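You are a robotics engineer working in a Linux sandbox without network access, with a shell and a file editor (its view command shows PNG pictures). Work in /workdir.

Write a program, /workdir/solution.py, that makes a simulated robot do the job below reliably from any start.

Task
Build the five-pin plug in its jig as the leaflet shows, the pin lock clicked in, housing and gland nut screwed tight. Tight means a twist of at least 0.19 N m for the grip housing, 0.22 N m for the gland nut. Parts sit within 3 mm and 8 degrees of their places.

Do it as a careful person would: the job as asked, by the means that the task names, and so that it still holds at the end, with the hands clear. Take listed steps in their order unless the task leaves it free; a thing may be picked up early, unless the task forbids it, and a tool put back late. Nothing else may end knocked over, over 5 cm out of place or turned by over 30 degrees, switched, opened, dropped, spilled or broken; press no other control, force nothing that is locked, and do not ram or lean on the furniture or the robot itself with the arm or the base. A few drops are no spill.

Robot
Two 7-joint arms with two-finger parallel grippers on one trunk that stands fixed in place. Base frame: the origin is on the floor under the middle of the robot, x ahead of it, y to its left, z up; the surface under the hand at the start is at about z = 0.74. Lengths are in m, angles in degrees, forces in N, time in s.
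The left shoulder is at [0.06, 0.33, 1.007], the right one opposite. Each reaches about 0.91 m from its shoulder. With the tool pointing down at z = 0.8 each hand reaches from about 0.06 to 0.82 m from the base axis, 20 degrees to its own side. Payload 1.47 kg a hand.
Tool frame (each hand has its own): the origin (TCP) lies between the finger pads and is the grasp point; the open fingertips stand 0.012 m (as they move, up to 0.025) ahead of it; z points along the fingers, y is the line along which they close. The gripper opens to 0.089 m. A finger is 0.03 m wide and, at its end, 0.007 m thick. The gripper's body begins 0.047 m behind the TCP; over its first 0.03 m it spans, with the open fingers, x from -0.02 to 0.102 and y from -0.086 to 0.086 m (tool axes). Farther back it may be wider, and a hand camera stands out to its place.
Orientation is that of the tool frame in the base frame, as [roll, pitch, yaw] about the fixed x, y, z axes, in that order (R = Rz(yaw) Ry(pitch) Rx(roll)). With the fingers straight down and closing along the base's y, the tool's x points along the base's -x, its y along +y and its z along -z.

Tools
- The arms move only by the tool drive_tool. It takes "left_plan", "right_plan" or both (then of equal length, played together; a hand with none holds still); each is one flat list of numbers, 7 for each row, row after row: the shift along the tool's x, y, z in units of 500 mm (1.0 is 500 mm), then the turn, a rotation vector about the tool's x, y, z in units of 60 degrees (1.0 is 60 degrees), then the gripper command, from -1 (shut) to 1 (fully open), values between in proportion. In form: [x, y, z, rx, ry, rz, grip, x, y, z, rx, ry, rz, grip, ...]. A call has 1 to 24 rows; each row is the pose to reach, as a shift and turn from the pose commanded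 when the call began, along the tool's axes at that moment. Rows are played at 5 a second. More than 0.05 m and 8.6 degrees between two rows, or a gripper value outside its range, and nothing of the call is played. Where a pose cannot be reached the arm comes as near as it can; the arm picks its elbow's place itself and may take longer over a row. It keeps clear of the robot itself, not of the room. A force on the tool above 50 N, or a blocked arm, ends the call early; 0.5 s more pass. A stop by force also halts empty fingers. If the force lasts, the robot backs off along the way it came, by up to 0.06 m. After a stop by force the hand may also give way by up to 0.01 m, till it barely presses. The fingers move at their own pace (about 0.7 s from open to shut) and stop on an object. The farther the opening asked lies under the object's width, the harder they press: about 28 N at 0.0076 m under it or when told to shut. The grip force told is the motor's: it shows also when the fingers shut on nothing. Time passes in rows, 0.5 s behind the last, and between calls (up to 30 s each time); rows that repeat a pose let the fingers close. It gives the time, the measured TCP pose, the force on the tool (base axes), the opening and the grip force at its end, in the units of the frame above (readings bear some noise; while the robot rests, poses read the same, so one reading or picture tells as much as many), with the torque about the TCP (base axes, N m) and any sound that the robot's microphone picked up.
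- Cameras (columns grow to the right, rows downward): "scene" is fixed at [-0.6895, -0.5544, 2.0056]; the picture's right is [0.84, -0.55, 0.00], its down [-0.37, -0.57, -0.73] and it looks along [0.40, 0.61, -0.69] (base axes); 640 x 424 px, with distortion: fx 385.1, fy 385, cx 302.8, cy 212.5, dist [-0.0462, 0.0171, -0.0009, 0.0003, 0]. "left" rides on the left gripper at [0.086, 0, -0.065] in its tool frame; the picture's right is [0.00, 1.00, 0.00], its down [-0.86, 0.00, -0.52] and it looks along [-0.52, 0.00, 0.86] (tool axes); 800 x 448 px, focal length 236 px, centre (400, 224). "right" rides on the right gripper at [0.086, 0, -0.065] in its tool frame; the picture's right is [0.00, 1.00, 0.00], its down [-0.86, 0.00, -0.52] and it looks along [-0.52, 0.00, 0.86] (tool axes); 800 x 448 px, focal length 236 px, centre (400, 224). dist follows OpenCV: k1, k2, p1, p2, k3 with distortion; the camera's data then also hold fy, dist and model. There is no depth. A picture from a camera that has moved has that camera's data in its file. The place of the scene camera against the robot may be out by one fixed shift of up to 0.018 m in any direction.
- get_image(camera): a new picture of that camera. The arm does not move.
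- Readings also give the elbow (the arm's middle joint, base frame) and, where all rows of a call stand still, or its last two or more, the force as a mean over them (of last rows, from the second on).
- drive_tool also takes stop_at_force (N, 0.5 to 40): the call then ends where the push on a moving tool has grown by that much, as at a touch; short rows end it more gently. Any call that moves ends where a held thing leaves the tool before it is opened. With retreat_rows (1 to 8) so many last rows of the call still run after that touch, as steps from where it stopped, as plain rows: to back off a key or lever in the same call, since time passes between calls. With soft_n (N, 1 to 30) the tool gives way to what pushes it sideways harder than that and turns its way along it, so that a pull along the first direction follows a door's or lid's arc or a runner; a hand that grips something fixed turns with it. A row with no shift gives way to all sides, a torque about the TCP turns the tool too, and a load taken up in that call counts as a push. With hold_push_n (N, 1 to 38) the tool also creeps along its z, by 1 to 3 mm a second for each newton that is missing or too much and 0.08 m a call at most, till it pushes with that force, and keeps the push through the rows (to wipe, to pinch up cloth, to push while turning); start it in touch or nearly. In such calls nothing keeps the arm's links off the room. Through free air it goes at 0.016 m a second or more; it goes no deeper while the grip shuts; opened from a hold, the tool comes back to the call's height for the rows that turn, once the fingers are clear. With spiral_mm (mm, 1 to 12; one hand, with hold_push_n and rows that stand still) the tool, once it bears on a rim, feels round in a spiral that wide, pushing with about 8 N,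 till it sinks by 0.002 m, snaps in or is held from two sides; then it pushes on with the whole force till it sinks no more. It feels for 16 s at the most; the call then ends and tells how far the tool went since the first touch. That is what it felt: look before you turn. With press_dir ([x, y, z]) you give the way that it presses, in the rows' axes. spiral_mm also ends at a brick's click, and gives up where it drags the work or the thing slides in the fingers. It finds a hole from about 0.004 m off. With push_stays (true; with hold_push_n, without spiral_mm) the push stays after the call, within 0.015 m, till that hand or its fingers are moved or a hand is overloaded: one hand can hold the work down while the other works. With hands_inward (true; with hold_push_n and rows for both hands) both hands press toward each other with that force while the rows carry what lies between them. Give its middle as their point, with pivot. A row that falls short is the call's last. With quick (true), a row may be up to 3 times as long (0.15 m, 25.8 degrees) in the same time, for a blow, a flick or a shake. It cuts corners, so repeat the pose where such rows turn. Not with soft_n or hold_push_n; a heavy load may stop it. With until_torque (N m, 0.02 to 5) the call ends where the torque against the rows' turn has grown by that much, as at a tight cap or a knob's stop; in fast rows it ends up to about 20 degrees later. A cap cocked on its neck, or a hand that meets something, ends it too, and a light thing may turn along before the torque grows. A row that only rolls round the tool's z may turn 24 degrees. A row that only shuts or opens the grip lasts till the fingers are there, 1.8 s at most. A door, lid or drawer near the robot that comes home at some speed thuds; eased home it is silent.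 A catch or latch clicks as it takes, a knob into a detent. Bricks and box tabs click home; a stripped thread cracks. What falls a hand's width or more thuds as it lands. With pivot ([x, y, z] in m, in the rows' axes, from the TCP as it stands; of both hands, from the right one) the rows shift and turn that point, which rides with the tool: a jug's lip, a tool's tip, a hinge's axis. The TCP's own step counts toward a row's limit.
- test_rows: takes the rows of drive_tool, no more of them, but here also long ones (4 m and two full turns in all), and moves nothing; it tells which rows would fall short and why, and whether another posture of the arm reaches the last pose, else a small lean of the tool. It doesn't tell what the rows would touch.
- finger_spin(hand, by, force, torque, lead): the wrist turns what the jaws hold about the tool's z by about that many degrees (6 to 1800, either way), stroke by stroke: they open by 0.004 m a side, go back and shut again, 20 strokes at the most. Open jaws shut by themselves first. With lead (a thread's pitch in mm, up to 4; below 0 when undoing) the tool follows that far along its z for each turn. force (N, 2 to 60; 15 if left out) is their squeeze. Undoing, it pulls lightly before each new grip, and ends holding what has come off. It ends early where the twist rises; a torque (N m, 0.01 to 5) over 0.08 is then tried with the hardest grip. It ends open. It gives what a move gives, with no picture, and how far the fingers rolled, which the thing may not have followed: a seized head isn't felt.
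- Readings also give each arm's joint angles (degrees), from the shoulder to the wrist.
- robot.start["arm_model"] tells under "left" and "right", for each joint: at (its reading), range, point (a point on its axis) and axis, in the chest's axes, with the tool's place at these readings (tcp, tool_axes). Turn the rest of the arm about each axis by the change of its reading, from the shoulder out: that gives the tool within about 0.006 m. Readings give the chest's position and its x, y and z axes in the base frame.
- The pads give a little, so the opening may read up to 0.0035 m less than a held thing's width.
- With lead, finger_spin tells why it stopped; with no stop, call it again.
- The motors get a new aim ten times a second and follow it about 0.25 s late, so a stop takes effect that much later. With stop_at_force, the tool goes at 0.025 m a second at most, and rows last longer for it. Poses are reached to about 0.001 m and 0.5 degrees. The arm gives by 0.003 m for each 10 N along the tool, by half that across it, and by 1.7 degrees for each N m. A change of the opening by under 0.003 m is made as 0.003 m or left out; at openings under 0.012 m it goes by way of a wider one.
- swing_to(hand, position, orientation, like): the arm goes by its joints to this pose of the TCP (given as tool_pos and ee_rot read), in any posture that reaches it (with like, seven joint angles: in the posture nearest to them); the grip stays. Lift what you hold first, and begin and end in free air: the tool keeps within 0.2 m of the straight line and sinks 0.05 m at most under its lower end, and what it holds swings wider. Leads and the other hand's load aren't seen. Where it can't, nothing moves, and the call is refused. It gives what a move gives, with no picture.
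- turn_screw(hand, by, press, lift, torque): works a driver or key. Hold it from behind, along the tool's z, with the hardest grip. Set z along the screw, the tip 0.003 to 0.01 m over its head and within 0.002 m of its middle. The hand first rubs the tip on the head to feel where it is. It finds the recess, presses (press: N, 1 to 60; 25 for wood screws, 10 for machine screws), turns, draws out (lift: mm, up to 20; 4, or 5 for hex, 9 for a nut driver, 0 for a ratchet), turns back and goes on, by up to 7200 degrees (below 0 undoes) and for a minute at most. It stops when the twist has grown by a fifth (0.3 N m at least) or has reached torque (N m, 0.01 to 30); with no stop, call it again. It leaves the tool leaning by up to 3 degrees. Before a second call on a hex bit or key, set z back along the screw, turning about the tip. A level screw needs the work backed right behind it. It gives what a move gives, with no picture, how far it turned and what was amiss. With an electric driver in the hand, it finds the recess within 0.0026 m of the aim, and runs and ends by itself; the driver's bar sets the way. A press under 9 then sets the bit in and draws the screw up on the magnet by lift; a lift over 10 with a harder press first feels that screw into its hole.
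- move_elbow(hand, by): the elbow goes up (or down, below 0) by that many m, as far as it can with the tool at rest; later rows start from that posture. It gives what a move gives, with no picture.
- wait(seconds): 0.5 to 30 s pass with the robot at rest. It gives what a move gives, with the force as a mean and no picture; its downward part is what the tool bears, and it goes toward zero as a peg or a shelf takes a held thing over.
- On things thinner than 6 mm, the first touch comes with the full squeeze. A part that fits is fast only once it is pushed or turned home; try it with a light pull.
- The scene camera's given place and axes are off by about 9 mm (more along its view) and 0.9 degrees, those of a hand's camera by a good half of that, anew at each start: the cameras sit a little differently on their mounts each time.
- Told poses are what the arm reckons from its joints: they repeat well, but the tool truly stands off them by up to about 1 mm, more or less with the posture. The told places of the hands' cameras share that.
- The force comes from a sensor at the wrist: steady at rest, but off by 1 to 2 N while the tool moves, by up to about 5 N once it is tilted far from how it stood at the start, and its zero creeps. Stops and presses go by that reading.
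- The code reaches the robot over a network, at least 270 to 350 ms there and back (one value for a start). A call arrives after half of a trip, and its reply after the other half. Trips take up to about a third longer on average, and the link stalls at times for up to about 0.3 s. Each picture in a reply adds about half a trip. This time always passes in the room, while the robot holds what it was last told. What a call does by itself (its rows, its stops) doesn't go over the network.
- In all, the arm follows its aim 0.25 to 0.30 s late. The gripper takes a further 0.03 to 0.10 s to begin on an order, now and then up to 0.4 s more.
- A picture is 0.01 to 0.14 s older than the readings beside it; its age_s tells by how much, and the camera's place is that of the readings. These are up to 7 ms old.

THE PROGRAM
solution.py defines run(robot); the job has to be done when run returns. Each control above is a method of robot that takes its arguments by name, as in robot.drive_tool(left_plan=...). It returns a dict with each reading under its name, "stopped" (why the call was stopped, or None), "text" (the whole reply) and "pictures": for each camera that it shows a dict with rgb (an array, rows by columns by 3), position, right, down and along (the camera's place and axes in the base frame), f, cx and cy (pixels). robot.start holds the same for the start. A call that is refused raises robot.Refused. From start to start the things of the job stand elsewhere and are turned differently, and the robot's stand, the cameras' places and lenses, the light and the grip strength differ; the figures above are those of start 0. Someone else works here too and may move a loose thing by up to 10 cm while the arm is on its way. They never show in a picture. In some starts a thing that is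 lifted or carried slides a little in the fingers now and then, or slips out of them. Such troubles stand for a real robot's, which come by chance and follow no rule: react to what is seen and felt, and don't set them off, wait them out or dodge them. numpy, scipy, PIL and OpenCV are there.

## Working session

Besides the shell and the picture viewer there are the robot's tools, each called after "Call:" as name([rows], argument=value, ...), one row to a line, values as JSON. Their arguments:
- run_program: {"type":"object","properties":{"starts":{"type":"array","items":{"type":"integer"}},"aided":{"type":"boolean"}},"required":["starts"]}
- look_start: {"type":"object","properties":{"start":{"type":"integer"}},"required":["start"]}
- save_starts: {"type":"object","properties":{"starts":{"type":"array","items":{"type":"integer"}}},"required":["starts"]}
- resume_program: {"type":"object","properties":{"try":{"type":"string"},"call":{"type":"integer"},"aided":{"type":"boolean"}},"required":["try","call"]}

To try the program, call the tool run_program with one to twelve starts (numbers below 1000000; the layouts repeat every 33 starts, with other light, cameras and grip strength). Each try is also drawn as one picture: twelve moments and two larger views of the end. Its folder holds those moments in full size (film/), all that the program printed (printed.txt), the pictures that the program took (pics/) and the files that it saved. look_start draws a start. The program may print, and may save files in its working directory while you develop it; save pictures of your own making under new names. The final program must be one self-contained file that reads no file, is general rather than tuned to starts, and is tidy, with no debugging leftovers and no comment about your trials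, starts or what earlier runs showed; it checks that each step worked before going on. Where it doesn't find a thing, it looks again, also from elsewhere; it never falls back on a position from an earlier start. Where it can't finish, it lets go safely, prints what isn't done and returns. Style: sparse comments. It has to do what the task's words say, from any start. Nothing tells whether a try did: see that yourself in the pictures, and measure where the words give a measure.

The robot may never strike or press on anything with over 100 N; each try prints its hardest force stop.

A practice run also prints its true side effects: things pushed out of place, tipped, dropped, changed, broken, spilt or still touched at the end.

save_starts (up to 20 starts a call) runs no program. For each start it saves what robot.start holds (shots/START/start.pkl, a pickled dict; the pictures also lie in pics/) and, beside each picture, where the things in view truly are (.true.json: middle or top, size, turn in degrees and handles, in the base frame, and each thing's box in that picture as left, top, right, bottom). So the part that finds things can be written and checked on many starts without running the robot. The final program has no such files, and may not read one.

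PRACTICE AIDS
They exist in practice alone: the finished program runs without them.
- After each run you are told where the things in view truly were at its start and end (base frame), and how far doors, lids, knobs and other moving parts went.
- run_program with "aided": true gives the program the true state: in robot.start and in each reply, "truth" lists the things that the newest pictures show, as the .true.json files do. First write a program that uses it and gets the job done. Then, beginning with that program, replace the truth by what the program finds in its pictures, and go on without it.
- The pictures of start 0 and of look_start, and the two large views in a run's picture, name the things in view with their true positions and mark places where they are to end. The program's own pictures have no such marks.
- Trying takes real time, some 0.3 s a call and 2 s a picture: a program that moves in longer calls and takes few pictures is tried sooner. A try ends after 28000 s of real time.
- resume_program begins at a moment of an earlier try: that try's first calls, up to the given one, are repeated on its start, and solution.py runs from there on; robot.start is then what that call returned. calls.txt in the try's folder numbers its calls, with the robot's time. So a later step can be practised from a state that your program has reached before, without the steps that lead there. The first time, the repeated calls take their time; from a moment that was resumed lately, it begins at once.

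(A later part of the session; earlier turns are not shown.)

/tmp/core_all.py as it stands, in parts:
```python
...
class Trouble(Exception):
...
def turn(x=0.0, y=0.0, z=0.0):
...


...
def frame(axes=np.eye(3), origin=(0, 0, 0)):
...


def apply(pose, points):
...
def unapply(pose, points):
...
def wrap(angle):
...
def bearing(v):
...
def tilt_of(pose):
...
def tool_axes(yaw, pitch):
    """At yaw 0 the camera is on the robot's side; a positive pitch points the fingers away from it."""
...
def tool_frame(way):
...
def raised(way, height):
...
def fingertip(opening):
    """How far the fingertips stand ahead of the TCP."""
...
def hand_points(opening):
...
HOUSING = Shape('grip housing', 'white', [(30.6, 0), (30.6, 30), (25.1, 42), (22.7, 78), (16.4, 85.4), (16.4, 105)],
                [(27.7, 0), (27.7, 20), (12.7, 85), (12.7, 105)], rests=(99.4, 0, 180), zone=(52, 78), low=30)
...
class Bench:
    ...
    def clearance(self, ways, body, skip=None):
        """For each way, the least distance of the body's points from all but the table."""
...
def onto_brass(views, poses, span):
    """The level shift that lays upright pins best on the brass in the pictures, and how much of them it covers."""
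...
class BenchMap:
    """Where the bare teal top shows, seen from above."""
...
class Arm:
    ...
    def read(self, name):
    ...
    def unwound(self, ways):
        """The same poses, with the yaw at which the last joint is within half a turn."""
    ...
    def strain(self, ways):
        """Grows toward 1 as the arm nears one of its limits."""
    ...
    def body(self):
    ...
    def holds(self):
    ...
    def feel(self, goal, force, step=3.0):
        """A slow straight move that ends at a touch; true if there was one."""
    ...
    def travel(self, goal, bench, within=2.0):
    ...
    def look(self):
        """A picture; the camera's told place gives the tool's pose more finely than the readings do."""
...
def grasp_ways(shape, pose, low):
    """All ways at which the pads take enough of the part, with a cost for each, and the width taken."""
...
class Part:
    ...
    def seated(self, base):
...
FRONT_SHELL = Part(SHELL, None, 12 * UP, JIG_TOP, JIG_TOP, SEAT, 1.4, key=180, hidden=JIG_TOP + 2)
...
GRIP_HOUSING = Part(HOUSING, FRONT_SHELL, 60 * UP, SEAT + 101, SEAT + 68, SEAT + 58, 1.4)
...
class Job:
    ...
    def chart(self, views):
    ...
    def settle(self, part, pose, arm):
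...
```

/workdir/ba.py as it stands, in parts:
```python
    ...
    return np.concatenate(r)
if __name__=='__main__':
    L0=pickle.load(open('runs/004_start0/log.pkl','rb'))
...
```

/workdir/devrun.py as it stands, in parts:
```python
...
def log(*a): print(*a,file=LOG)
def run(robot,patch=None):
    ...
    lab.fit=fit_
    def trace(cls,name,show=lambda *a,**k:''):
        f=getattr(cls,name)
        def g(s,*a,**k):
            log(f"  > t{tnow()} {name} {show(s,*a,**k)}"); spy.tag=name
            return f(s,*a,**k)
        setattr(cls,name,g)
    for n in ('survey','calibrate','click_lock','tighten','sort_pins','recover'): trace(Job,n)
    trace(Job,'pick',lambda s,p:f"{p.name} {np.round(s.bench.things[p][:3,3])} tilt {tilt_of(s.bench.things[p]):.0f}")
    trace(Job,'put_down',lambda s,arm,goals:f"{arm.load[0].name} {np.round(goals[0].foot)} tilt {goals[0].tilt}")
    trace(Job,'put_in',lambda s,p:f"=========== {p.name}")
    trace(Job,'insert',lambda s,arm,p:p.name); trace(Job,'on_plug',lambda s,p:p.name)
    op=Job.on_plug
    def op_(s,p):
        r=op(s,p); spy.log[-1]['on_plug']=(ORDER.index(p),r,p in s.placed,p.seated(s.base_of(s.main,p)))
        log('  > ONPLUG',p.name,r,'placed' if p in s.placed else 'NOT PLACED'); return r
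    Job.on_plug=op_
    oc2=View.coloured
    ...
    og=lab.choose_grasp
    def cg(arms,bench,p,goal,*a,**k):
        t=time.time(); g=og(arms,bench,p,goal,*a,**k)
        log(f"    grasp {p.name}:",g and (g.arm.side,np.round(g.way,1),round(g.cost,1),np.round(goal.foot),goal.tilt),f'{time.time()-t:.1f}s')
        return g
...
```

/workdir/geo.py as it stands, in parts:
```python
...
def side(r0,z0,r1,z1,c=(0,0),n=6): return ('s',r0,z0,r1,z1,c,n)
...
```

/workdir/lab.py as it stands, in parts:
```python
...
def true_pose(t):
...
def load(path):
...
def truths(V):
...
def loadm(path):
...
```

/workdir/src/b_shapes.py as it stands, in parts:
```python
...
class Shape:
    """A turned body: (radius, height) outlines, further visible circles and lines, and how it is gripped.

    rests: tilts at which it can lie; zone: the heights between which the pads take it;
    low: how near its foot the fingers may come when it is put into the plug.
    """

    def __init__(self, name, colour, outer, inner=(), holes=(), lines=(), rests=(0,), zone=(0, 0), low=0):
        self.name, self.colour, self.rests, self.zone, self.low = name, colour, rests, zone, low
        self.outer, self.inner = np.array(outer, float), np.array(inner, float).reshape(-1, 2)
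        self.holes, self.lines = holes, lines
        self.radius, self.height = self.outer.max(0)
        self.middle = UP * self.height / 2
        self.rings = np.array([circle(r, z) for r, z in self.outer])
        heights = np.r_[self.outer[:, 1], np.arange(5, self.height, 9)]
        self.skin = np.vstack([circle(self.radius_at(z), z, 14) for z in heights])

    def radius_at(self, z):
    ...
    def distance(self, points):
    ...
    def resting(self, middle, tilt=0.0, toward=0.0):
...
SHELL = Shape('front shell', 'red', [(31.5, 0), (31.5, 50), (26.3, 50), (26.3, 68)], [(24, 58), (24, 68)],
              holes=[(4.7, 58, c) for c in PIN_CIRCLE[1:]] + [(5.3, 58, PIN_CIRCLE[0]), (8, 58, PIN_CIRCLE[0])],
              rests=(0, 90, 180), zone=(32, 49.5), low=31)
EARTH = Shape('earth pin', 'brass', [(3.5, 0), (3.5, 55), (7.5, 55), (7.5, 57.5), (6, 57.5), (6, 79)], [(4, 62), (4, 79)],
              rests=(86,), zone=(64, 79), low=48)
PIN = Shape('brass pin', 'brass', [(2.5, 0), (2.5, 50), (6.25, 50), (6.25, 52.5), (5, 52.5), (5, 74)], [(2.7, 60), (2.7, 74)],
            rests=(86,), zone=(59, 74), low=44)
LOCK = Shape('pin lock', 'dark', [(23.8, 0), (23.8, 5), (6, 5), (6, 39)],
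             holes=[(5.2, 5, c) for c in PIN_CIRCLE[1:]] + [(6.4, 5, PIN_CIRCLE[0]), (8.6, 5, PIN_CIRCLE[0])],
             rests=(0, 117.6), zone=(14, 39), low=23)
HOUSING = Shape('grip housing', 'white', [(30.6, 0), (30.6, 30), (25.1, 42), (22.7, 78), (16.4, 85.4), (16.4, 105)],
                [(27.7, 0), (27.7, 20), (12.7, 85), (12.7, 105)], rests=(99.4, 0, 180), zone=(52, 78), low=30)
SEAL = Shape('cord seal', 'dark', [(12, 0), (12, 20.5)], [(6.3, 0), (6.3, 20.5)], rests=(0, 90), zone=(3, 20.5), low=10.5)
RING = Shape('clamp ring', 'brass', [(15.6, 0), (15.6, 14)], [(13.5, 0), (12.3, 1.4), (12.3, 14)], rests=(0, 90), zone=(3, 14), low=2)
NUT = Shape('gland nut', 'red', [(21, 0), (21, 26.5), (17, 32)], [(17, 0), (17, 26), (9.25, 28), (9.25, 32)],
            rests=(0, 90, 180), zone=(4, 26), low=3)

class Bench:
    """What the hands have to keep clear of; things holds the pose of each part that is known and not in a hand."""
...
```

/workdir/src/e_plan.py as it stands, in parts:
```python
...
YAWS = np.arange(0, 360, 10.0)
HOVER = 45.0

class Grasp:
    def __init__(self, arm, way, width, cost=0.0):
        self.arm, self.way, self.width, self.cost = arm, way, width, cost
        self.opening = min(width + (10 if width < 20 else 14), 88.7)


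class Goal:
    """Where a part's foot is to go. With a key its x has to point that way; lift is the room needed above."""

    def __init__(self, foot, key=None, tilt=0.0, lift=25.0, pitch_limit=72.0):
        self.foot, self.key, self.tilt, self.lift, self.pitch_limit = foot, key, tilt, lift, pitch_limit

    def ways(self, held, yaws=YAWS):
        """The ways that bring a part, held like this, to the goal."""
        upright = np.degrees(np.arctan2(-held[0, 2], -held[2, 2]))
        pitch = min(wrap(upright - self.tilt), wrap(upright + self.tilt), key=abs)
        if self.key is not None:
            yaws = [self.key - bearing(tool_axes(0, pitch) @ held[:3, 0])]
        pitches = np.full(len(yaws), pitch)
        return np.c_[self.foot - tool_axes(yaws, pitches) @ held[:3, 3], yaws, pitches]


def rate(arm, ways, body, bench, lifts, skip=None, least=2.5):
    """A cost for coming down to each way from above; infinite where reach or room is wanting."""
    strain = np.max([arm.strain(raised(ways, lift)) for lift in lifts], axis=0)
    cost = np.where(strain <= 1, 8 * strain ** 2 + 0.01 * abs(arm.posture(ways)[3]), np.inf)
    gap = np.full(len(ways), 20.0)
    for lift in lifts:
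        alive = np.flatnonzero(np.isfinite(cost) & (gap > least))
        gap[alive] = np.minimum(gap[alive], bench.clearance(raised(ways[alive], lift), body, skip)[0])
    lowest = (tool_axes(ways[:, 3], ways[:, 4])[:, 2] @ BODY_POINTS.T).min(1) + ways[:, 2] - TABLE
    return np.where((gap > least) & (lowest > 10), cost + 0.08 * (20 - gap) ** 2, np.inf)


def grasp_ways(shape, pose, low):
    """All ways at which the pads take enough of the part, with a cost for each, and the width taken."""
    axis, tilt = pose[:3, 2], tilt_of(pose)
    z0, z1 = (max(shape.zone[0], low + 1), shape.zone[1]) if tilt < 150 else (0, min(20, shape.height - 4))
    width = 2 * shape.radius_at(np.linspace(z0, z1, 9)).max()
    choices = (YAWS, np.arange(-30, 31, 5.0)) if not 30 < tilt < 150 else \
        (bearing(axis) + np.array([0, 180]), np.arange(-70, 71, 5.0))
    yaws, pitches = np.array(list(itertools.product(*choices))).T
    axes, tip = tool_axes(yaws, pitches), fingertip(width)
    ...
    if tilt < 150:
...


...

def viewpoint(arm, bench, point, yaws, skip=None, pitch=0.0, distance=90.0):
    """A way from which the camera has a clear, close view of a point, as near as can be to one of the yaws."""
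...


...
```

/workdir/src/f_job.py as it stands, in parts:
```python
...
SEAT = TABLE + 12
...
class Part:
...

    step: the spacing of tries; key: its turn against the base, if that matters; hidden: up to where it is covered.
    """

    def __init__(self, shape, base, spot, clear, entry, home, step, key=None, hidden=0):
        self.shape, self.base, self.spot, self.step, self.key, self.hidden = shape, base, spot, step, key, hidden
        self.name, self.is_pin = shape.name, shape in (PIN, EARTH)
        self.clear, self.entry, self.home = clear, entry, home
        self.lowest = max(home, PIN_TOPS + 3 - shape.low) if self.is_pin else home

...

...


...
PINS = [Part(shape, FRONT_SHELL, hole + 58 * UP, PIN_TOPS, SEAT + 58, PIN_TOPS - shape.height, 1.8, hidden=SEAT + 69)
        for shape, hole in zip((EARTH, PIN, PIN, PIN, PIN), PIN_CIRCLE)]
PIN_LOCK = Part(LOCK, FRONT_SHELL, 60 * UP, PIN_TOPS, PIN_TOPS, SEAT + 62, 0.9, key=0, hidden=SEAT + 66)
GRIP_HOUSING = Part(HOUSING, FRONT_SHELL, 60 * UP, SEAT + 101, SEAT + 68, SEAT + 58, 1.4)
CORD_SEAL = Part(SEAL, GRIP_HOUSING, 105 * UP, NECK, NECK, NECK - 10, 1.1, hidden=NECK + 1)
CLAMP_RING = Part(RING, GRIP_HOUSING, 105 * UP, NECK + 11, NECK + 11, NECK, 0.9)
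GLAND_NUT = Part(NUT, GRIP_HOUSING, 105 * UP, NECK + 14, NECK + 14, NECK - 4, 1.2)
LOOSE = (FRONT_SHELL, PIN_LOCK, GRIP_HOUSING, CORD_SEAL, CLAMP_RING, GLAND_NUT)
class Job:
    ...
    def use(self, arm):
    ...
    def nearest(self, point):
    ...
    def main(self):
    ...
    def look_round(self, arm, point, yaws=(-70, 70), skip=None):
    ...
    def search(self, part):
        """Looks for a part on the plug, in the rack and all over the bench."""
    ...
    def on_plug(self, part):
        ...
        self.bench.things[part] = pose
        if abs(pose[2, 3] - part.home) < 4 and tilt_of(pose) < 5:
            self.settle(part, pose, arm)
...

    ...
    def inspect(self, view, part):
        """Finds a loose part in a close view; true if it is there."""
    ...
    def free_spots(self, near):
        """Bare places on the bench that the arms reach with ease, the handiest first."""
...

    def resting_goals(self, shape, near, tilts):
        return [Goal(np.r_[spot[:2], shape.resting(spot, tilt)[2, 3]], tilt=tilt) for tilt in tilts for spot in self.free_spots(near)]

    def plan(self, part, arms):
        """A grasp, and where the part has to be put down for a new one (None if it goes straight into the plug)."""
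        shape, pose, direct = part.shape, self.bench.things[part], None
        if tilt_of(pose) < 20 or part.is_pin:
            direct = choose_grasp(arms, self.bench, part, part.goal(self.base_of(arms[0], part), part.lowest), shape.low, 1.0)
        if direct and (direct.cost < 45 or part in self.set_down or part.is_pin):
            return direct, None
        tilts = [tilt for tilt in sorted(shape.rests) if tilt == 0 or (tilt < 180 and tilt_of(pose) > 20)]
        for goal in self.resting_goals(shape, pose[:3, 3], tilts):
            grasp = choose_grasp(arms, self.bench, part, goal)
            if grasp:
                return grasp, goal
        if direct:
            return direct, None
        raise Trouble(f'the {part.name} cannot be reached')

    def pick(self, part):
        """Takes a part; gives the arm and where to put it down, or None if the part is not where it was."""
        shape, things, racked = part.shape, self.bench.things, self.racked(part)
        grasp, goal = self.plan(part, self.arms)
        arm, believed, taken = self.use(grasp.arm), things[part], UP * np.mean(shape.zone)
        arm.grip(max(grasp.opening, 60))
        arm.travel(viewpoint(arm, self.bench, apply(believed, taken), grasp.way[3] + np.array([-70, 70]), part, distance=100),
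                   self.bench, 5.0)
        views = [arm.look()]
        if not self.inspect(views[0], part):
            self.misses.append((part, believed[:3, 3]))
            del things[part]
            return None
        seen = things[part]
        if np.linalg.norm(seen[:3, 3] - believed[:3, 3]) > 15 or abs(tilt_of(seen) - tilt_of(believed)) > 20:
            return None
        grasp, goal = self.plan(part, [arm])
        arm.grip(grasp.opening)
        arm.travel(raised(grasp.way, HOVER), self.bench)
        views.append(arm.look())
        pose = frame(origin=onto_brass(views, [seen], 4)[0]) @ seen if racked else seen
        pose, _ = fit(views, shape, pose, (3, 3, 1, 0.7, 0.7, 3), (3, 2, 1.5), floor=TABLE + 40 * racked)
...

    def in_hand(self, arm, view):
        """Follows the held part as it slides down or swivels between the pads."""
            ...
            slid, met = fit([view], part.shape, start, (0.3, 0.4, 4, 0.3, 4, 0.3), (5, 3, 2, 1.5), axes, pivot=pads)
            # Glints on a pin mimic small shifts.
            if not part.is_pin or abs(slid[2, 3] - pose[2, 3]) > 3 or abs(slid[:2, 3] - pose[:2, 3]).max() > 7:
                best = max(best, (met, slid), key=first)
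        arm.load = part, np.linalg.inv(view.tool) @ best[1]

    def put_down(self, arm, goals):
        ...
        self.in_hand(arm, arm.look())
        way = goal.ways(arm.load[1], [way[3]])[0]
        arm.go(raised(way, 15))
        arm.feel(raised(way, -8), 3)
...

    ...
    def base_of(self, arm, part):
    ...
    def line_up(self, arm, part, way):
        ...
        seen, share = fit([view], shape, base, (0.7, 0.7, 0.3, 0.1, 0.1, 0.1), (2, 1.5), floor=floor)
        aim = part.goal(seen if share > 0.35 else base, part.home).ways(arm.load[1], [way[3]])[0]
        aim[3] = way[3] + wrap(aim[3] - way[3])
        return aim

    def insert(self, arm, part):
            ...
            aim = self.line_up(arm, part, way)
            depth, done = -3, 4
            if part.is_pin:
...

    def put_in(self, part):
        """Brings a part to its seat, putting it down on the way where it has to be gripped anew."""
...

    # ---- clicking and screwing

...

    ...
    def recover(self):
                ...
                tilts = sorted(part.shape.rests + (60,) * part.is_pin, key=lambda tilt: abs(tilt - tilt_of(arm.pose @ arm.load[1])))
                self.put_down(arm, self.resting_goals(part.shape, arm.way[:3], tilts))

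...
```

View /workdir/v/m.png

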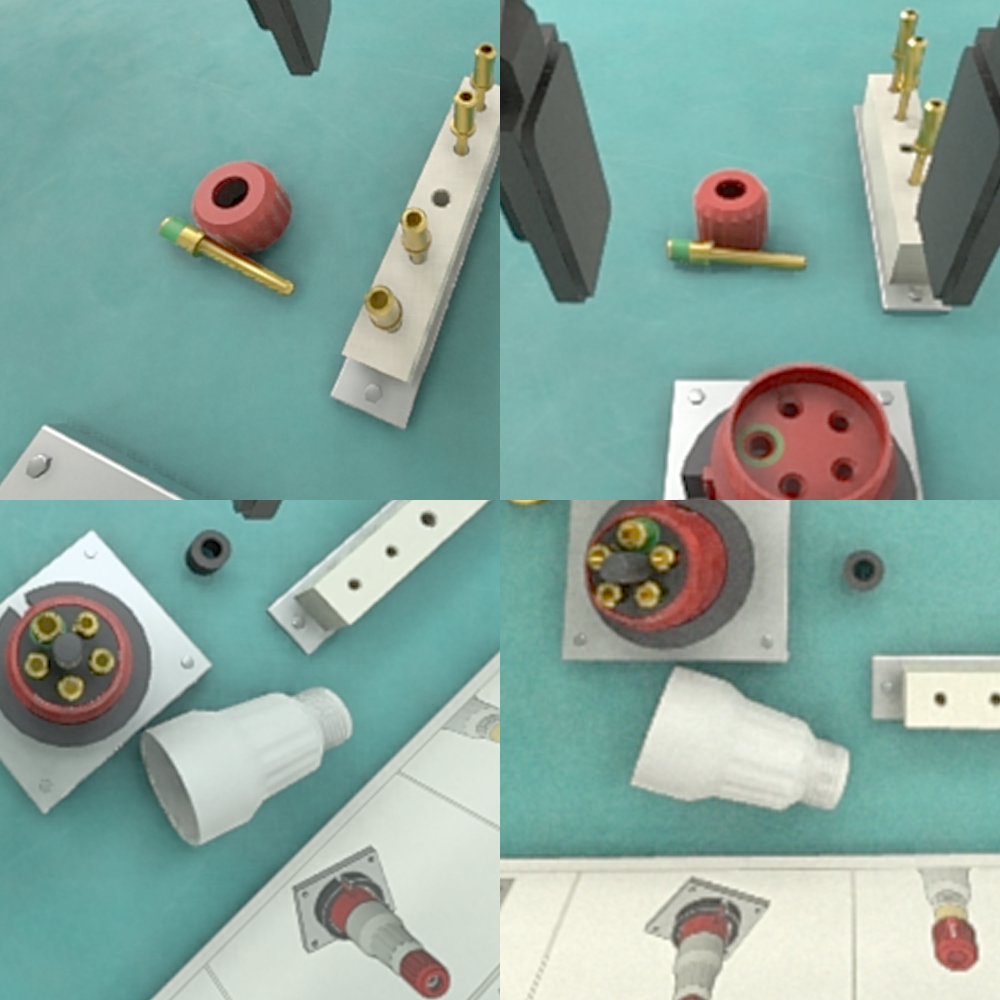

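```bash
cd /workdir && ls shots | head -50 | tr '\n' ' '; python - <<'E'
import json,glob,pickle
f=sorted(glob.glob('shots/15/pics/*scene*.true.json'))[0]
d=json.load(open(f)); print(type(d), list(d)[:5]); 
print(str(d)[:900])
E
cat > offl.py <<'E'
from lab import *
class R:
    Refused=KeyError
    def __init__(s,n): s.start=pickle.load(open(f'/workdir/shots/{n}/start.pkl','rb'))
def job_from_run(run,n):
    V=loadm(run); job=Job(R(n)); job.chart(V[:8])
    for a in job.arms: a.jig=job.bench.jig
    return job,V
E
cat > t6.py <<'E'
from offl import *
job,V=job_from_run('runs/025_start15',15)
print(job.bench.jig[:3,3],job.bench.rack[:3,3],job.bench.leaflet[:3,3],bearing(job.bench.leaflet[:3,0]))
T=truths(V); pose=true_pose(T['grip housing']); job.bench.things={GRIP_HOUSING:pose}
job.settle(FRONT_SHELL,FRONT_SHELL.seated(job.bench.jig),job.arms[0])
ways,fitness,width=grasp_ways(HOUSING,pose,2.0)
for arm in job.arms:
    w=arm.unwound(ways)
    for i in range(len(w)):
        if abs(w[i,4])<=25:
            print(arm.side,w[i],round(fitness[i],1),[round(float(arm.strain(raised(w[i],l))),2) for l in(0,45)],[round(float(job.bench.clearance(raised(w[i:i+1],l),hand_points(width+14),GRIP_HOUSING)[0][0]),1) for l in (0,20,45)])
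E
python t6.py
```

```text
0 1 10 11 12 13 14 15 16 17 18 19 2 20 21 22 23 24 25 26 27 28 29 3 30 31 32 4 5 6 7 8 9 <class 'dict'> ['time_s', 'things']
{'time_s': 0.0, 'things': [{'name': 'front shell', 'centre': [0.523, 0.015, 0.774], 'size': [0.063, 0.067, 0.068], 'yaw': -103.0, 'tilt': 0, 'foot_top_z': [0.74, 0.808], 'box': [402, 242, 423, 264]}, {'name': 'brass pin', 'centre': [0.75, 0.27, 0.783], 'size': [0.013, 0.013, 0.074], 'yaw': -90.0, 'tilt': 0, 'foot_top_z': [0.746, 0.82]}, {'name': 'brass pin', 'centre': [0.75, 0.24, 0.783], 'size': [0.013, 0.013, 0.074], 'yaw': -90.0, 'tilt': 0, 'foot_top_z': [0.746, 0.82]}, {'name': 'green-banded earth pin', 'centre': [0.75, 0.21, 0.785], 'size': [0.015, 0.015, 0.079], 'yaw': -90.0, 'tilt': 0, 'foot_top_z': [0.746, 0.825], 'box': [451, 192, 457, 201]}, {'name': 'brass pin', 'centre': [0.75, 0.18, 0.783], 'size': [0.013, 0.013, 0.074], 'yaw': -90.0, 'tilt': 0, 'foot_top_z': [0.746, 0.82]}, {'name': 'brass pin', 'centre': [0.75, 0.15, 0.783], 'size': [0.013, 0.013, 0.074], 'yaw': -90.0, 'ti
[680.   0. 740.] [752. 212. 740.] [845.01   3.29 740.  ] 1.5000000000000002
left [ 785.23   62.19  772.02 -289.    -25.  ] 2.5 [3.33, 3.37] [9.9, 20.4, 32.0]
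left [ 785.     61.52  772.31 -289.    -20.  ] 2.0 [3.24, 3.3] [9.5, 22.7, 34.4]
left [ 784.76   60.83  772.54 -289.    -15.  ] 1.5 [3.18, 3.25] [8.5, 24.8, 36.7]
left [ 784.52   60.12  772.71 -289.    -10.  ] 1.0 [3.14, 3.22] [7.7, 24.7, 38.8]
left [ 784.27   59.4   772.81 -289.     -5.  ] 0.5 [3.12, 3.21] [7.2, 23.9, 39.6]
left [ 784.02   58.67  772.84 -289.      0.  ] 0.0 [3.13, 3.22] [6.7, 22.7, 40.1]
left [ 783.77   57.95  772.81 -289.      5.  ] 0.5 [3.17, 3.26] [5.5, 21.5, 40.5]
left [ 783.52   57.23  772.71 -289.     10.  ] inf [3.23, 3.31] [4.4, 20.6, 41.1]
left [ 783.28   56.52  772.54 -289.     15.  ] inf [3.32, 3.39] [3.4, 19.7, 41.7]
left [ 783.04   55.83  772.31 -289.     20.  ] inf [3.43, 3.49] [2.7, 19.0, 42.3]
left [ 782.81   55.16  772.02 -289.     25.  ] inf [3.56, 3.6] [2.5, 18.4, 42.1]
left [ 782.81   55.16  772.02 -109.    -25.  ] inf [3.56, 3.6] [2.5, 18.4, 42.1]
left [ 783.04   55.83  772.31 -109.    -20.  ] inf [3.43, 3.49] [2.7, 19.0, 42.3]
left [ 783.28   56.52  772.54 -109.    -15.  ] inf [3.32, 3.39] [3.4, 19.7, 41.7]
left [ 783.52   57.23  772.71 -109.    -10.  ] inf [3.23, 3.31] [4.4, 20.6, 41.1]
left [ 783.77   57.95  772.81 -109.     -5.  ] 0.5 [3.17, 3.26] [5.5, 21.5, 40.5]
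left [ 784.02   58.67  772.84 -109.      0.  ] 0.0 [3.13, 3.22] [6.7, 22.7, 40.1]
left [ 784.27   59.4   772.81 -109.      5.  ] 0.5 [3.12, 3.21] [7.2, 23.9, 39.6]
left [ 784.52   60.12  772.71 -109.     10.  ] 1.0 [3.14, 3.22] [7.7, 24.7, 38.8]
left [ 784.76   60.83  772.54 -109.     15.  ] 1.5 [3.18, 3.25] [8.5, 24.8, 36.7]
left [ 785.     61.52  772.31 -109.     20.  ] 2.0 [3.24, 3.3] [9.5, 22.7, 34.4]
left [ 785.23   62.19  772.02 -109.     25.  ] 2.5 [3.33, 3.37] [9.9, 20.4, 32.0]
right [ 785.23   62.19  772.02 -289.    -25.  ] 2.5 [8.55, 8.62] [9.9, 20.4, 32.0]
right [ 785.     61.52  772.31 -289.    -20.  ] 2.0 [7.84, 7.93] [9.5, 22.7, 34.4]
right [ 784.76   60.83  772.54 -289.    -15.  ] 1.5 [7.13, 7.23] [8.5, 24.8, 36.7]
right [ 784.52   60.12  772.71 -289.    -10.  ] 1.0 [6.43, 6.53] [7.7, 24.7, 38.8]
right [ 784.27   59.4   772.81 -289.     -5.  ] 0.5 [5.74, 5.84] [7.2, 23.9, 39.6]
right [ 784.02   58.67  772.84 -289.      0.  ] 0.0 [5.07, 5.16] [6.7, 22.7, 40.1]
right [ 783.77   57.95  772.81 -289.      5.  ] 0.5 [4.43, 4.5] [5.5, 21.5, 40.5]
right [ 783.52   57.23  772.71 -289.     10.  ] inf [3.81, 3.87] [4.4, 20.6, 41.1]
right [ 783.28   56.52  772.54 -289.     15.  ] inf [3.23, 3.27] [3.4, 19.7, 41.7]
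right [ 783.04   55.83  772.31 -289.     20.  ] inf [2.69, 2.7] [2.7, 19.0, 42.3]
right [ 782.81   55.16  772.02 -289.     25.  ] inf [2.2, 2.18] [2.5, 18.4, 42.1]
right [ 782.81   55.16  772.02 -109.    -25.  ] inf [2.2, 2.18] [2.5, 18.4, 42.1]
right [ 783.04   55.83  772.31 -109.    -20.  ] inf [2.69, 2.7] [2.7, 19.0, 42.3]
right [ 783.28   56.52  772.54 -109.    -15.  ] inf [3.23, 3.27] [3.4, 19.7, 41.7]
right [ 783.52   57.23  772.71 -109.    -10.  ] inf [3.81, 3.87] [4.4, 20.6, 41.1]
right [ 783.77   57.95  772.81 -109.     -5.  ] 0.5 [4.43, 4.5] [5.5, 21.5, 40.5]
right [ 784.02   58.67  772.84 -109.      0.  ] 0.0 [5.07, 5.16] [6.7, 22.7, 40.1]
right [ 784.27   59.4   772.81 -109.      5.  ] 0.5 [5.74, 5.84] [7.2, 23.9, 39.6]
right [ 784.52   60.12  772.71 -109.     10.  ] 1.0 [6.43, 6.53] [7.7, 24.7, 38.8]
right [ 784.76   60.83  772.54 -109.     15.  ] 1.5 [7.13, 7.23] [8.5, 24.8, 36.7]
right [ 785.     61.52  772.31 -109.     20.  ] 2.0 [7.84, 7.93] [9.5, 22.7, 34.4]
right [ 785.23   62.19  772.02 -109.     25.  ] 2.5 [8.55, 8.62] [9.9, 20.4, 32.0]
```

```bash
cd /workdir && python - <<'E'
def sub(p,*pairs):
    s=open(p).read()
    for a,b in pairs:
        assert s.count(a)==1,(p,a,s.count(a))
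        s=s.replace(a,b)
    open(p,'w').write(s)
s=open('src/e_plan.py').read()
a=s.index("class Grasp"); b=s.index("def rate(")
s=s[:a]+'''class Grasp:
    """A way at which an arm takes a part; taken is the point of the part's axis between the pads."""

    def __init__(self, arm, way, width, taken, cost):
        self.arm, self.way, self.width, self.taken, self.cost = arm, way, width, taken, cost


def opening_for(width):
    return min(width + (10 if width < 20 else 14), 88.7)


class Goal:
    """Where a part's foot is to go. With a key its x (if lying, its axis) has to point that way; lift is the room needed above."""

    def __init__(self, foot, key=None, tilt=0.0, lift=25.0, pitch_limit=72.0):
        self.foot, self.key, self.tilt, self.lift, self.pitch_limit = foot, key, tilt, lift, pitch_limit

    def ways(self, held, yaws=YAWS):
        """The ways that bring a part, held like this, to the goal."""
        upright, ways = np.degrees(np.arctan2(-held[0, 2], -held[2, 2])), []
        for pitch in {wrap(upright - self.tilt), wrap(upright + self.tilt)}:
            if self.key is not None:
                yaws = [self.key - bearing(tool_axes(0, pitch) @ held[:3, 2 if self.tilt else 0])]
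            pitches = np.full(len(yaws), pitch)
            ways.append(np.c_[self.foot - tool_axes(yaws, pitches) @ held[:3, 3], yaws, pitches])
        return np.vstack(ways)

    def way_near(self, held, near):
        way = min(self.ways(held, [near[3]]), key=lambda way: abs(wrap(way[4] - near[4])))
        way[3] = near[3] + wrap(way[3] - near[3])
        return way


'''+s[b:]
a=s.index("def grasp_ways"); b=s.index("def viewpoint(")
s=s[:a]+'''def grasp_ways(shape, pose, zone, low):
    """All ways at which the pads take enough of a zone without reaching below low, with a cost for each, and its width."""
    axis, lying = pose[:3, 2], 30 < tilt_of(pose) < 150
    heights = np.linspace(max(zone[0], low + 1), zone[1], 30)
    width, length = 2 * shape.radius_at(heights).max(), np.ptp(heights)
    choices = (bearing(axis) + np.array([0, 180]), np.arange(-70, 71, 5.0)) if lying else (YAWS, np.arange(-45, 46, 5.0))
    yaws, pitches = np.array(list(itertools.product(*choices))).T
    axes, tip = tool_axes(yaws, pitches), fingertip(width)
    places = apply(pose, UP * heights.mean()) - axes[..., 2] * (tip - min(length / 2, 13))
    corners = axes @ np.array([[15, 0, tip], [-15, 0, tip]]).T
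    places += np.maximum(low - (places - pose[:3, 3]) @ axis - (axis @ corners).min(1), 0)[:, None] * axis
    places[:, 2] += np.maximum(TABLE + 2 - places[:, 2] - corners[:, 2].min(1), 0)
    core = (apply(pose, np.outer(heights, UP)) - places[:, None]) @ axes
    taken = ((abs(core[..., 0]) < 15) & (core[..., 2] < tip)).mean(1) * length
    skin = (apply(pose, shape.skin) - places[:, None]) @ axes
    within = abs(skin[..., 0]) < 15.5
    free = ~(within & (skin[..., 2] < tip) & (abs(skin[..., 1]) > width / 2 + 2.5)).any(1)
    free &= ~((abs(skin[..., 0]) < 24) & (skin[..., 2] < -38)).any(1)
    if shape is SHELL and not lying:
        free &= abs(axes[..., 1] @ pose[:3, 0]) < 0.75
    cost = np.maximum(10 - taken, 0) + 0.1 * abs(pitches) + 0.5 * np.maximum(abs(pitches) - 30, 0) * (not lying)
    return np.c_[places, yaws, pitches], np.where(free & (taken > 4), cost, np.inf), width


def choose_grasp(arms, bench, part, pose, goal, final=False):
    """The best grasp with which some hand can take a part and bring it to the goal (final: in the plug), or None."""
    shape, best = part.shape, Grasp(None, None, None, None, np.inf)
    low = shape.low if final else -99 if goal.tilt else 2
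    for zone in [shape.zone] + ([] if final else list(shape.other_zones)):
        ways, fitness, width = grasp_ways(shape, pose, zone, low)
        for arm in arms:
            ways, known = arm.unwound(ways), {}
            costs = fitness + 10 * (zone != shape.zone)
            alive = costs < best.cost
            costs[alive] += rate(arm, ways[alive], hand_points(opening_for(width)), bench, (0, 20, HOVER), part)
            for i in np.argsort(costs):
                if costs[i] >= best.cost:
                    break
                held = np.linalg.inv(tool_frame(ways[i])) @ pose
                kind = i if goal.key is not None and not goal.tilt else (*np.round(held[[0, 2], 2], 1), ways[i, 4])
                if kind not in known:
                    way, cost = choose_place(arm, bench, part, held, width, goal)
                    known[kind] = cost + (1.0 if final else 0.1) * abs(way[4])
                if costs[i] + known[kind] < best.cost:
                    best = Grasp(arm, ways[i], width, UP * np.mean(zone), costs[i] + known[kind])
    return best if best.arm else None


def choose_place(arm, bench, part, held, width, goal):
    ways = arm.unwound(goal.ways(held))
    costs, alive = np.full(len(ways), np.inf), abs(ways[:, 4]) <= goal.pitch_limit
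    costs[alive] = rate(arm, ways[alive], hand_points(width + 12), bench, (0, goal.lift), part, least=0.5)
    costs += 0.01 * abs(ways[:, 3] - arm.way[3]) if arm.load else 0
    return ways[costs.argmin()], costs.min()


'''+s[b:]
open('src/e_plan.py','w').write(s)
sub('src/b_shapes.py',
("""    rests: tilts at which it can lie; zone: the heights between which the pads take it;
    low: how near its foot the fingers may come when it is put into the plug.""",
"""    rests: tilts at which it can lie; zones: heights between which the pads can take it, the first for
    putting it into the plug; low: how near its foot the fingers may come then."""),
("rests=(0,), zone=(0, 0), low=0):","rests=(0,), zones=((0, 0),), low=0):"),
("        self.name, self.colour, self.rests, self.zone, self.low = name, colour, rests, zone, low\n",
 "        self.name, self.colour, self.rests, self.low = name, colour, rests, low\n        self.zone, *self.other_zones = zones\n"),
("zone=(32, 49.5)","zones=((32, 49.5), (2, 20), (51, 68))"),("zone=(64, 79)","zones=((64, 79), (25, 50), (2, 25))"),
("zone=(59, 74)","zones=((59, 74), (25, 45), (2, 25))"),("zone=(14, 39)","zones=((14, 39),)"),("zone=(52, 78)","zones=((52, 78), (4, 29), (87, 105))"),
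("zone=(3, 20.5)","zones=((3, 20.5),)"),("zone=(3, 14)","zones=((3, 14),)"),("zone=(4, 26)","zones=((4, 26),)"))
s=open('src/f_job.py').read()
a=s.index("    def resting_goals"); b=s.index("    def in_hand")
s=s[:a]+'''    def resting_goals(self, shape, near, tilts):
        """Goals on the bench, each with the pose it leads to; a lying part's head points at the robot, more or less."""
        spots = self.free_spots(near)
        for tilt, spot, swing in itertools.product(tilts, spots, (0, 50, -50, 100, -100)):
            toward = bearing(self.nearest(spot).shoulder - spot) + swing
            if tilt % 180 or not swing:
                pose = shape.resting(spot, tilt, toward)
                yield Goal(pose[:3, 3], toward if tilt % 180 else None, tilt), pose

    def direct_grasp(self, part, pose, arms):
        if tilt_of(pose) < 20 or part.is_pin:
            return choose_grasp(arms, self.bench, part, pose, part.goal(self.base_of(arms[0], part), part.lowest), final=True)

    def plan(self, part, arms, aside):
        """A grasp and where to put the part down (None if it goes straight into the plug), or None."""
        pose = self.bench.things[part]
        direct = None if aside else self.direct_grasp(part, pose, arms)
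        if direct and (direct.cost < 45 or part in self.set_down or part.is_pin):
            return direct, None
        tilts = [tilt for tilt in sorted(part.shape.rests) if tilt == 0 or (tilt < 180 and tilt_of(pose) > 20)]
        for goal, rest in self.resting_goals(part.shape, pose[:3, 3], tilts):
            grasp = choose_grasp(arms, self.bench, part, pose, goal)
            if grasp and (aside or not goal.tilt or self.can_be_raised(part, rest)):
                return grasp, goal
        return direct and (direct, None)

    def can_be_raised(self, part, pose):
        if part.is_pin:
            return self.direct_grasp(part, pose, self.arms)
        return choose_grasp(self.arms, self.bench, part, pose, Goal(np.r_[apply(pose, part.shape.middle)[:2], TABLE]))

    def pick(self, part, grasp, aside):
        """Takes a part; gives the arm and where to put it down, or None if the part is not where it was."""
        shape, things, racked = part.shape, self.bench.things, self.racked(part)
        arm, believed = self.use(grasp.arm), things[part]
        arm.grip(max(opening_for(grasp.width), 60))
        arm.travel(viewpoint(arm, self.bench, apply(believed, grasp.taken), grasp.way[3] + np.array([-70, 70]), part, distance=100),
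                   self.bench, 5.0)
        views = [arm.look()]
        if not self.inspect(views[0], part):
            self.misses.append((part, believed[:3, 3]))
            del things[part]
            return None
        seen = things[part]
        moved = np.linalg.norm(seen[:3, 3] - believed[:3, 3]) > 15 or abs(tilt_of(seen) - tilt_of(believed)) > 20
        choice = not moved and self.plan(part, [arm], aside)
        if not choice:
            return None
        grasp, goal = choice
        arm.grip(opening_for(grasp.width))
        arm.travel(raised(grasp.way, HOVER), self.bench)
        views.append(arm.look())
        pose = frame(origin=onto_brass(views, [seen], 4)[0]) @ seen if racked else seen
        pose, _ = fit(views, shape, pose, (3, 3, 1, 0.7, 0.7, 3), (3, 2, 1.5), floor=TABLE + 40 * racked)
        if not racked and fit(views[1:], shape, pose, (0.01,) * 6, (1.5,))[1] < 0.25:
            return None
        way = grasp.way.copy()
        way[:3] += apply(pose, grasp.taken) - apply(seen, grasp.taken)
        way[3] += wrap(bearing(pose[:3, 2]) - bearing(seen[:3, 2])) if 30 < tilt_of(pose) < 150 else 0
        arm.go(raised(way, HOVER), 0.8)
        if arm.feel(way, 6, 5) and arm.way[2] > way[2] + 3:
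            raise Trouble(f'the fingers met something above the {part.name}')
        arm.grip(grasp.width - 10)
        if not arm.holds() or not -5.5 < arm.opening - grasp.width < 3:
            raise Trouble(f'the {part.name} was not gripped')
        held = np.linalg.inv(arm.pose) @ pose
        held[1, 3] -= apply(held, grasp.taken)[1]
        del things[part]
        arm.load = part, held
        arm.go(raised(way, HOVER if racked else 30), step=10)
        return arm, goal

'''+s[b:]
a=s.index("    def put_in"); b=s.index("    # ---- clicking")
s=s[:a]+'''    def advance(self, part):
        """Takes a part into the plug or to a handier place; if it is hemmed in, moves a neighbour away."""
        middle = apply(self.bench.things[part], part.shape.middle)
        gaps = {other: other.shape.distance(unapply(pose, middle)) for other, pose in self.bench.things.items()
                if other in LOOSE and other is not part and other not in self.placed}
        for moved in [part] + [other for other in sorted(gaps, key=gaps.get) if gaps[other] < 110]:
            choice = self.plan(moved, self.arms, moved is not part)
            if choice:
                arm, goal = self.pick(moved, choice[0], moved is not part) or (None, None)
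                if goal:
                    self.put_down(arm, [goal])
                elif arm:
                    self.insert(arm, part)
                return
        raise Trouble(f'the {part.name} cannot be reached')

    def put_in(self, part):
        try:
            for _ in range(10):
                if part not in self.bench.things:
                    self.search(part)
                if part in self.placed:
                    return
                self.advance(part)
            raise Trouble(f'the {part.name} could not be put in')
        except Trouble:
            self.bench.things.pop(part, None)
            raise

'''+s[b:]
open('src/f_job.py','w').write(s)
sub('src/f_job.py',("        way = goal.ways(arm.load[1], [way[3]])[0]\n","        way = goal.way_near(arm.load[1], way)\n"),
("""        aim = part.goal(seen if share > 0.35 else base, part.home).ways(arm.load[1], [way[3]])[0]
        aim[3] = way[3] + wrap(aim[3] - way[3])
        return aim
""","""        return part.goal(seen if share > 0.35 else base, part.home).way_near(arm.load[1], way)
"""),
("self.put_down(arm, self.resting_goals(part.shape, arm.way[:3], tilts))","self.put_down(arm, map(first, self.resting_goals(part.shape, arm.way[:3], tilts)))"),
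("step, key=None, hidden=0):","step, key=None, hidden=0, slack=5):"),
("        self.clear, self.entry, self.home = clear, entry, home\n","        self.clear, self.entry, self.home, self.slack = clear, entry, home, slack\n"),
("    step: the spacing of tries; key: its turn against the base, if that matters; hidden: up to where it is covered.\n",
 "    step: the spacing of tries; key: its turn against the base, if that matters; hidden: up to where it is covered;\n    slack: how far above home it counts as in.\n"),
("SEAT + 62, 0.9, key=0, hidden=SEAT + 66)","SEAT + 62, 0.9, key=0, hidden=SEAT + 66, slack=4)"),
("NECK - 4, 1.2)","NECK - 4, 1.2, slack=10)"),
("if abs(pose[2, 3] - part.home) < 4 and","if abs(pose[2, 3] - part.home) < part.slack and"),
("depth, done = -3, 4","depth, done = -3, part.slack"),
("""            # Glints on a pin mimic small shifts.
            if not part.is_pin or abs(slid[2, 3] - pose[2, 3]) > 3 or abs(slid[:2, 3] - pose[:2, 3]).max() > 7:
                best = max(best, (met, slid), key=first)
""","""            shift = slid[:3, 3] - pose[:3, 3]
            # Glints on a pin mimic small shifts, and things seldom slide upward.
            if not part.is_pin or abs(shift[2]) > 3 or abs(shift).max() > 7:
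                best = max(best, (met - 0.12 * (shift[2] > 2), slid), key=first)
"""))
sub('devrun.py',("""lambda s,p:f"{p.name} {np.round(s.bench.things[p][:3,3])} tilt""","""lambda s,p,*a:f"{p.name} {np.round(s.bench.things[p][:3,3])} tilt"""),
("""f"{arm.load[0].name} {np.round(goals[0].foot)} tilt {goals[0].tilt}")""","""f"{arm.load[0].name}")"""),
("""    def cg(arms,bench,p,goal,*a,**k):
        t=time.time(); g=og(arms,bench,p,goal,*a,**k)
        log(""","""    def cg(arms,bench,p,pose,goal,*a,**k):
        t=time.time(); g=og(arms,bench,p,pose,goal,*a,**k)
        if g: log("""))
E
cat > cover.py <<'E'
"""offline planner coverage"""
from offl import *
import types
ORDER=[FRONT_SHELL,*PINS,PIN_LOCK,GRIP_HOUSING,CORD_SEAL,CLAMP_RING,GLAND_NUT]
class FArm(Arm):
    way=property(lambda s:s._w.copy()); opening=property(lambda s:s._o)
    pose=property(lambda s:tool_frame(s._w) if hasattr(s,'_w') else np.eye(4))
    def go(s,g,*a,**k): s._w=np.array(g,float)
    def grip(s,o): s._o=o
    def park(s,bench=None):
        if not s.parked: s.travel(s.unwound(np.array([360,580.*s.sign,1050,180+40*s.sign,0])),bench); s.parked=True
def world(n):
    T=json.load(open(sorted(glob.glob(f'shots/{n}/pics/*scene*.true.json'))[0]))['things']
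    for f in glob.glob(f'shots/{n}/pics/*.true.json'): T+=[t for t in json.load(open(f))['things'] if t['name'] not in [u['name'] for u in T]]
    D={t['name']:t for t in T}; job=Job(R(n)); job.arms=[FArm(job.link,s) for s in('left','right')]
    rack=frame(origin=np.r_[np.array(D['green-banded earth pin']['centre'][:2])*1e3,740]); jig=frame(origin=rack[:3,3]-[70,210,0])
    far=max(np.array(D[p.name]['centre'])[0]*1e3+p.shape.radius for p in LOOSE if p.name in D)
    if 'leaflet' in D: t=D['leaflet']; lf=frame(turn(z=t['yaw']+90),[t['centre'][0]*1e3-96,t['centre'][1]*1e3,740])
    else: lf=frame(origin=[max(far+25,jig[0,3]+170),jig[1,3]-20,740])
    job.bench=Bench(jig,rack,lf)
    for a in job.arms: a.jig=jig; a._w=a.unwound(np.array([360,580.*a.sign,1050,180+40*a.sign,0])); a._o=88; a.parked=True
    m=BenchMap.__new__(BenchMap); x,y=np.meshgrid(np.arange(220,1060,4.),np.arange(-760,760,4.),indexing='ij'); m.grid=np.stack([x,y,0*x+740],-1)
    m.bare=((job.bench.clearance(np.c_[m.grid.reshape(-1,3)+3*UP,np.zeros((x.size,2))],np.zeros((1,3)))[0].reshape(x.shape)>0)&(x>300)&(y>-560)&(x<lf[0,3]+50)).astype(np.float32); job.map=m
    for p,s in zip(PINS,(2,0,1,3,4)): job.bench.things[p]=rack@frame(origin=(0,30*s-60,6))
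    for p in LOOSE:
        if p.name in D: job.bench.things[p]=true_pose(D[p.name])
    return job
def do(job,part):
    trail=[]
    def pick(p,grasp,aside):
        arm=job.use(grasp.arm); B=job.bench; pose=B.things[p]; arm.grip(max(opening_for(grasp.width),60))
        arm.travel(viewpoint(arm,B,apply(pose,grasp.taken),grasp.way[3]+np.array([-70,70]),p,distance=100),B)
        grasp,goal=job.plan(p,[arm],aside); arm.grip(opening_for(grasp.width)); arm.travel(raised(grasp.way,HOVER),B)
        arm.load=p,np.linalg.inv(tool_frame(grasp.way))@pose; arm.go(raised(grasp.way,45 if job.racked(p) else 30)); arm.grip(grasp.width); del B.things[p]
        trail.append(f"{'' if p is part else p.name}{arm.side[0]}{grasp.way[4]:.0f}{'' if grasp.taken[2]==np.mean(p.shape.zone) else 'z'}")
        return arm,goal
    def put_down(arm,goals):
        p,held=arm.load; g=goals[0]; way,c=choose_place(arm,job.bench,p,held,arm.opening,g); assert np.isfinite(c)
        arm.travel(raised(way,25),job.bench); pose=tool_frame(way)@held; arm.load=None; arm.grip(arm.opening+12)
        job.bench.things[p]=p.shape.resting(apply(pose,p.shape.middle),g.tilt,bearing(pose[:3,2] if g.tilt else pose[:3,0])); job.set_down.add(p)
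        arm.go(way-45*np.r_[tool_axes(*way[3:5])[:,2],0*way[3:]]); trail[-1]+=f'>{g.tilt:.0f}'
    def insert(arm,p):
        way,c=choose_place(arm,job.bench,p,arm.load[1],arm.opening,p.goal(job.base_of(arm,p),p.lowest)); assert np.isfinite(c)
        arm.travel(raised(way,p.clear+12-p.lowest),job.bench); arm.load=None; job.settle(p,p.seated(job.base_of(arm,p)),arm); trail[-1]+=f'@{way[4]:.0f}'
        arm.go(way-25*np.r_[tool_axes(*way[3:5])[:,2],0*way[3:]])
        arm.look=lambda:0; job.main.look=lambda:0; job.look_round(job.main,apply(job.bench.things[p],UP*(p.shape.height-5)),skip=p)
    job.pick,job.put_down,job.insert=pick,put_down,insert
    try:
        for _ in range(6):
            if part in job.placed: return True,trail
            job.advance(part)
    except Trouble as e: trail.append(str(e))
    return False,trail
def skip(job,part):
    for a in job.arms: a.load=None
    job.settle(part,part.seated(job.base_of(job.main,part)),job.main)
    if part is GRIP_HOUSING: job.bench.things[part][2,3]=802
if __name__=='__main__':
  for n in eval(sys.argv[1]):
    job=world(n); out=[]; t=time.time()
    for p in ORDER:
        if p in job.bench.things:
            ok,tr=do(job,p)
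            if not ok or len(tr)>2 or 'z' in ''.join(tr): out.append(f"{p.name} {'' if ok else 'FAIL'} {' '.join(tr)}")
        else: out.append(p.name+' unseen')
        skip(job,p)
    print(n,round(time.time()-t),out,flush=True)
E
(OMP_NUM_THREADS=1 python cover.py "range(0,33,2)" > v/c0.txt 2>&1 &  OMP_NUM_THREADS=1 python cover.py "range(1,33,2)" > v/c1.txt 2>&1; wait); cat v/c0.txt v/c1.txt
```

```text
0 16 []
2 20 ['grip housing  l-5z>99 l-65>0 l0@0']
4 17 ['front shell FAIL l5@5 no clear path for the left hand', 'grip housing  r-5z>99 l-60>0 r0@0']
6 21 []
8 21 []
10 16 []
12 22 ['grip housing  r0>99 l-50>0 r0@0']
14 21 ['front shell FAIL l-10@-10 no clear path for the left hand']
16 20 []
18 18 []
20 19 []
22 18 []
24 17 []
26 17 ['grip housing  r-45z>0 r0@0']
28 18 []
30 14 ['grip housing FAIL the grip housing cannot be reached']
32 21 ['grip housing  r0>99 r-45>0 r0@0']
1 18 []
3 23 ['grip housing  r10>99 r-45>0 r0@0']
5 17 []
7 19 ['grip housing  r-40z>0 r0@0']
9 18 ['grip housing  r0>99 r-45>0 r0@0']
11 20 ['grip housing  r0>99 r-45>0 r0@0']
13 22 ['grip housing  r-15>99 r-45>0 r0@0']
15 20 ['grip housing FAIL cord seall0>0 the grip housing cannot be reached']
17 22 ['grip housing  r5>99 l-65>0 l0@0', 'gland nut FAIL l-5 no clear path for the left hand']
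19 18 []
21 19 ['front shell FAIL l-5@-5 no clear path for the left hand']
23 16 ['grip housing  r0>99 l-45>0 r0@0']
25 20 ['grip housing  l-15>99 l-50>0 l0@0']
27 13 []
29 16 ['front shell FAIL l0@0 no clear path for the left hand', 'grip housing  r0>99 r-45>0 r0@0']
31 20 ['grip housing  r0>99 r-45>0 r0@0']
```

```bash
cd /workdir && cat > t7.py <<'E'
from cover import *
import traceback
o=Arm.route
def rt(s,goal,bench):
    try: return o(s,goal,bench)
    except Trouble:
        n=np.array([s.way,goal]); print(s.side,n,bench.clearance(n,s.body()),s.strain(n),[f.name for f in traceback.extract_stack()[-5:]], bench.leaflet[:3,3]); raise
Arm.route=rt
for n in (4,14,29):
    job=world(n); do(job,FRONT_SHELL)
job=world(17)
for p in ORDER[:-1]: skip(job,p)
do(job,GLAND_NUT)
for n in (15,30):
  job=world(n)
  for p in ORDER[:7]: skip(job,p)
  pose=job.bench.things[GRIP_HOUSING]; print(n,apply(pose,HOUSING.middle),bearing(pose[:3,2]),job.bench.leaflet[:3,3],job.bench.jig[:3,3])
  for zone in [HOUSING.zone]+HOUSING.other_zones:
    ways,fitness,width=grasp_ways(HOUSING,pose,zone,-99)
    for arm in job.arms:
      w=arm.unwound(ways); st=np.max([arm.strain(raised(w,l)) for l in(0,45)],0); cl=np.min([job.bench.clearance(raised(w,l),hand_points(opening_for(width)),GRIP_HOUSING)[0] for l in(0,20,45)],0)
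      for i in np.flatnonzero((st<1.3)&(abs(w[:,4])<60))[:5]: print('  ',zone,arm.side,w[i],round(fitness[i],1),round(st[i],2),round(cl[i],1))
E
python t7.py
```

```text
left [[ 633.05  -50.54  828.37 -190.      5.  ]
 [ 360.    580.   1050.   -140.      0.  ]] (array([  5.23, 583.64]), array([ 67.9 , 290.77])) [0.68 0.  ] ['look_round', 'use', 'park', 'travel', 'rt'] [847.5 -70.  740. ]
left [[ 634.51    4.2   829.16 -317.    -10.  ]
 [ 360.    580.   1050.   -140.      0.  ]] (array([  5.33, 567.84]), array([ 67.62, 290.77])) [-0.  0.] ['look_round', 'use', 'park', 'travel', 'rt'] [867.5 -20.  740. ]
left [[ 630.    -50.    828.23 -221.      0.  ]
 [ 360.    580.   1050.   -140.      0.  ]] (array([  5.2 , 549.48]), array([ 69.  , 290.77])) [-0.  0.] ['look_round', 'use', 'park', 'travel', 'rt'] [800. -70. 740.]
left [[ 725.04   27.65  796.98 -160.     -5.  ]
 [ 629.04   50.35  959.98 -200.     -5.  ]] (array([14.  , 13.16]), array([ 30., 193.])) [0.85 0.  ] ['do', 'advance', 'insert', 'travel', 'rt'] [800.  30. 740.]
15 [780.  47. 766.] 71.00000000000001 [850. -20. 740.] [680.   0. 740.]
   (52, 78) right [ 782.18   53.33  770.78 -289.     40.  ] inf 1.08 -6.0
   (52, 78) right [ 781.99   52.79  770.26 -289.     45.  ] inf 0.86 -5.5
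   (52, 78) right [ 781.83   52.3   769.7  -289.     50.  ] inf 0.7 -6.0
   (52, 78) right [ 781.67   51.86  769.09 -289.     55.  ] inf 0.59 -5.8
   (52, 78) right [ 781.67   51.86  769.09 -109.    -55.  ] inf 0.59 -5.8
   (4, 29) right [ 767.45   10.56  778.03 -289.     25.  ] 2.5 0.98 -6.4
   (4, 29) right [ 767.28   10.05  777.74 -289.     30.  ] 3.0 0.59 -6.9
   (4, 29) right [ 767.11    9.55  777.41 -289.     35.  ] 3.5 0.28 -8.1
   (4, 29) right [ 766.95    9.09  777.04 -289.     40.  ] 4.0 0.04 -10.3
   (4, 29) right [ 766.8     8.66  776.62 -289.     45.  ] 4.5 -0.0 -12.8
   (87, 105) right [ 790.36   77.08  768.64 -289.     50.  ] inf 1.23 -4.7
   (87, 105) right [ 790.1    76.35  767.8  -289.     55.  ] inf 1.08 -4.7
   (87, 105) right [ 790.1    76.35  767.8  -109.    -55.  ] inf 1.08 -0.2
   (87, 105) right [ 790.36   77.08  768.64 -109.    -50.  ] inf 1.23 5.1
30 [793. -77. 766.] 98.00000000000001 [850. -70. 740.] [680. -50. 740.]
   (87, 105) left [ 785.36  -22.64  767.8  -262.    -55.  ] 5.5 1.29 1.6
   (87, 105) left [785.36 -22.64 767.8  -82.    55.  ] 5.5 1.29 -12.5
```

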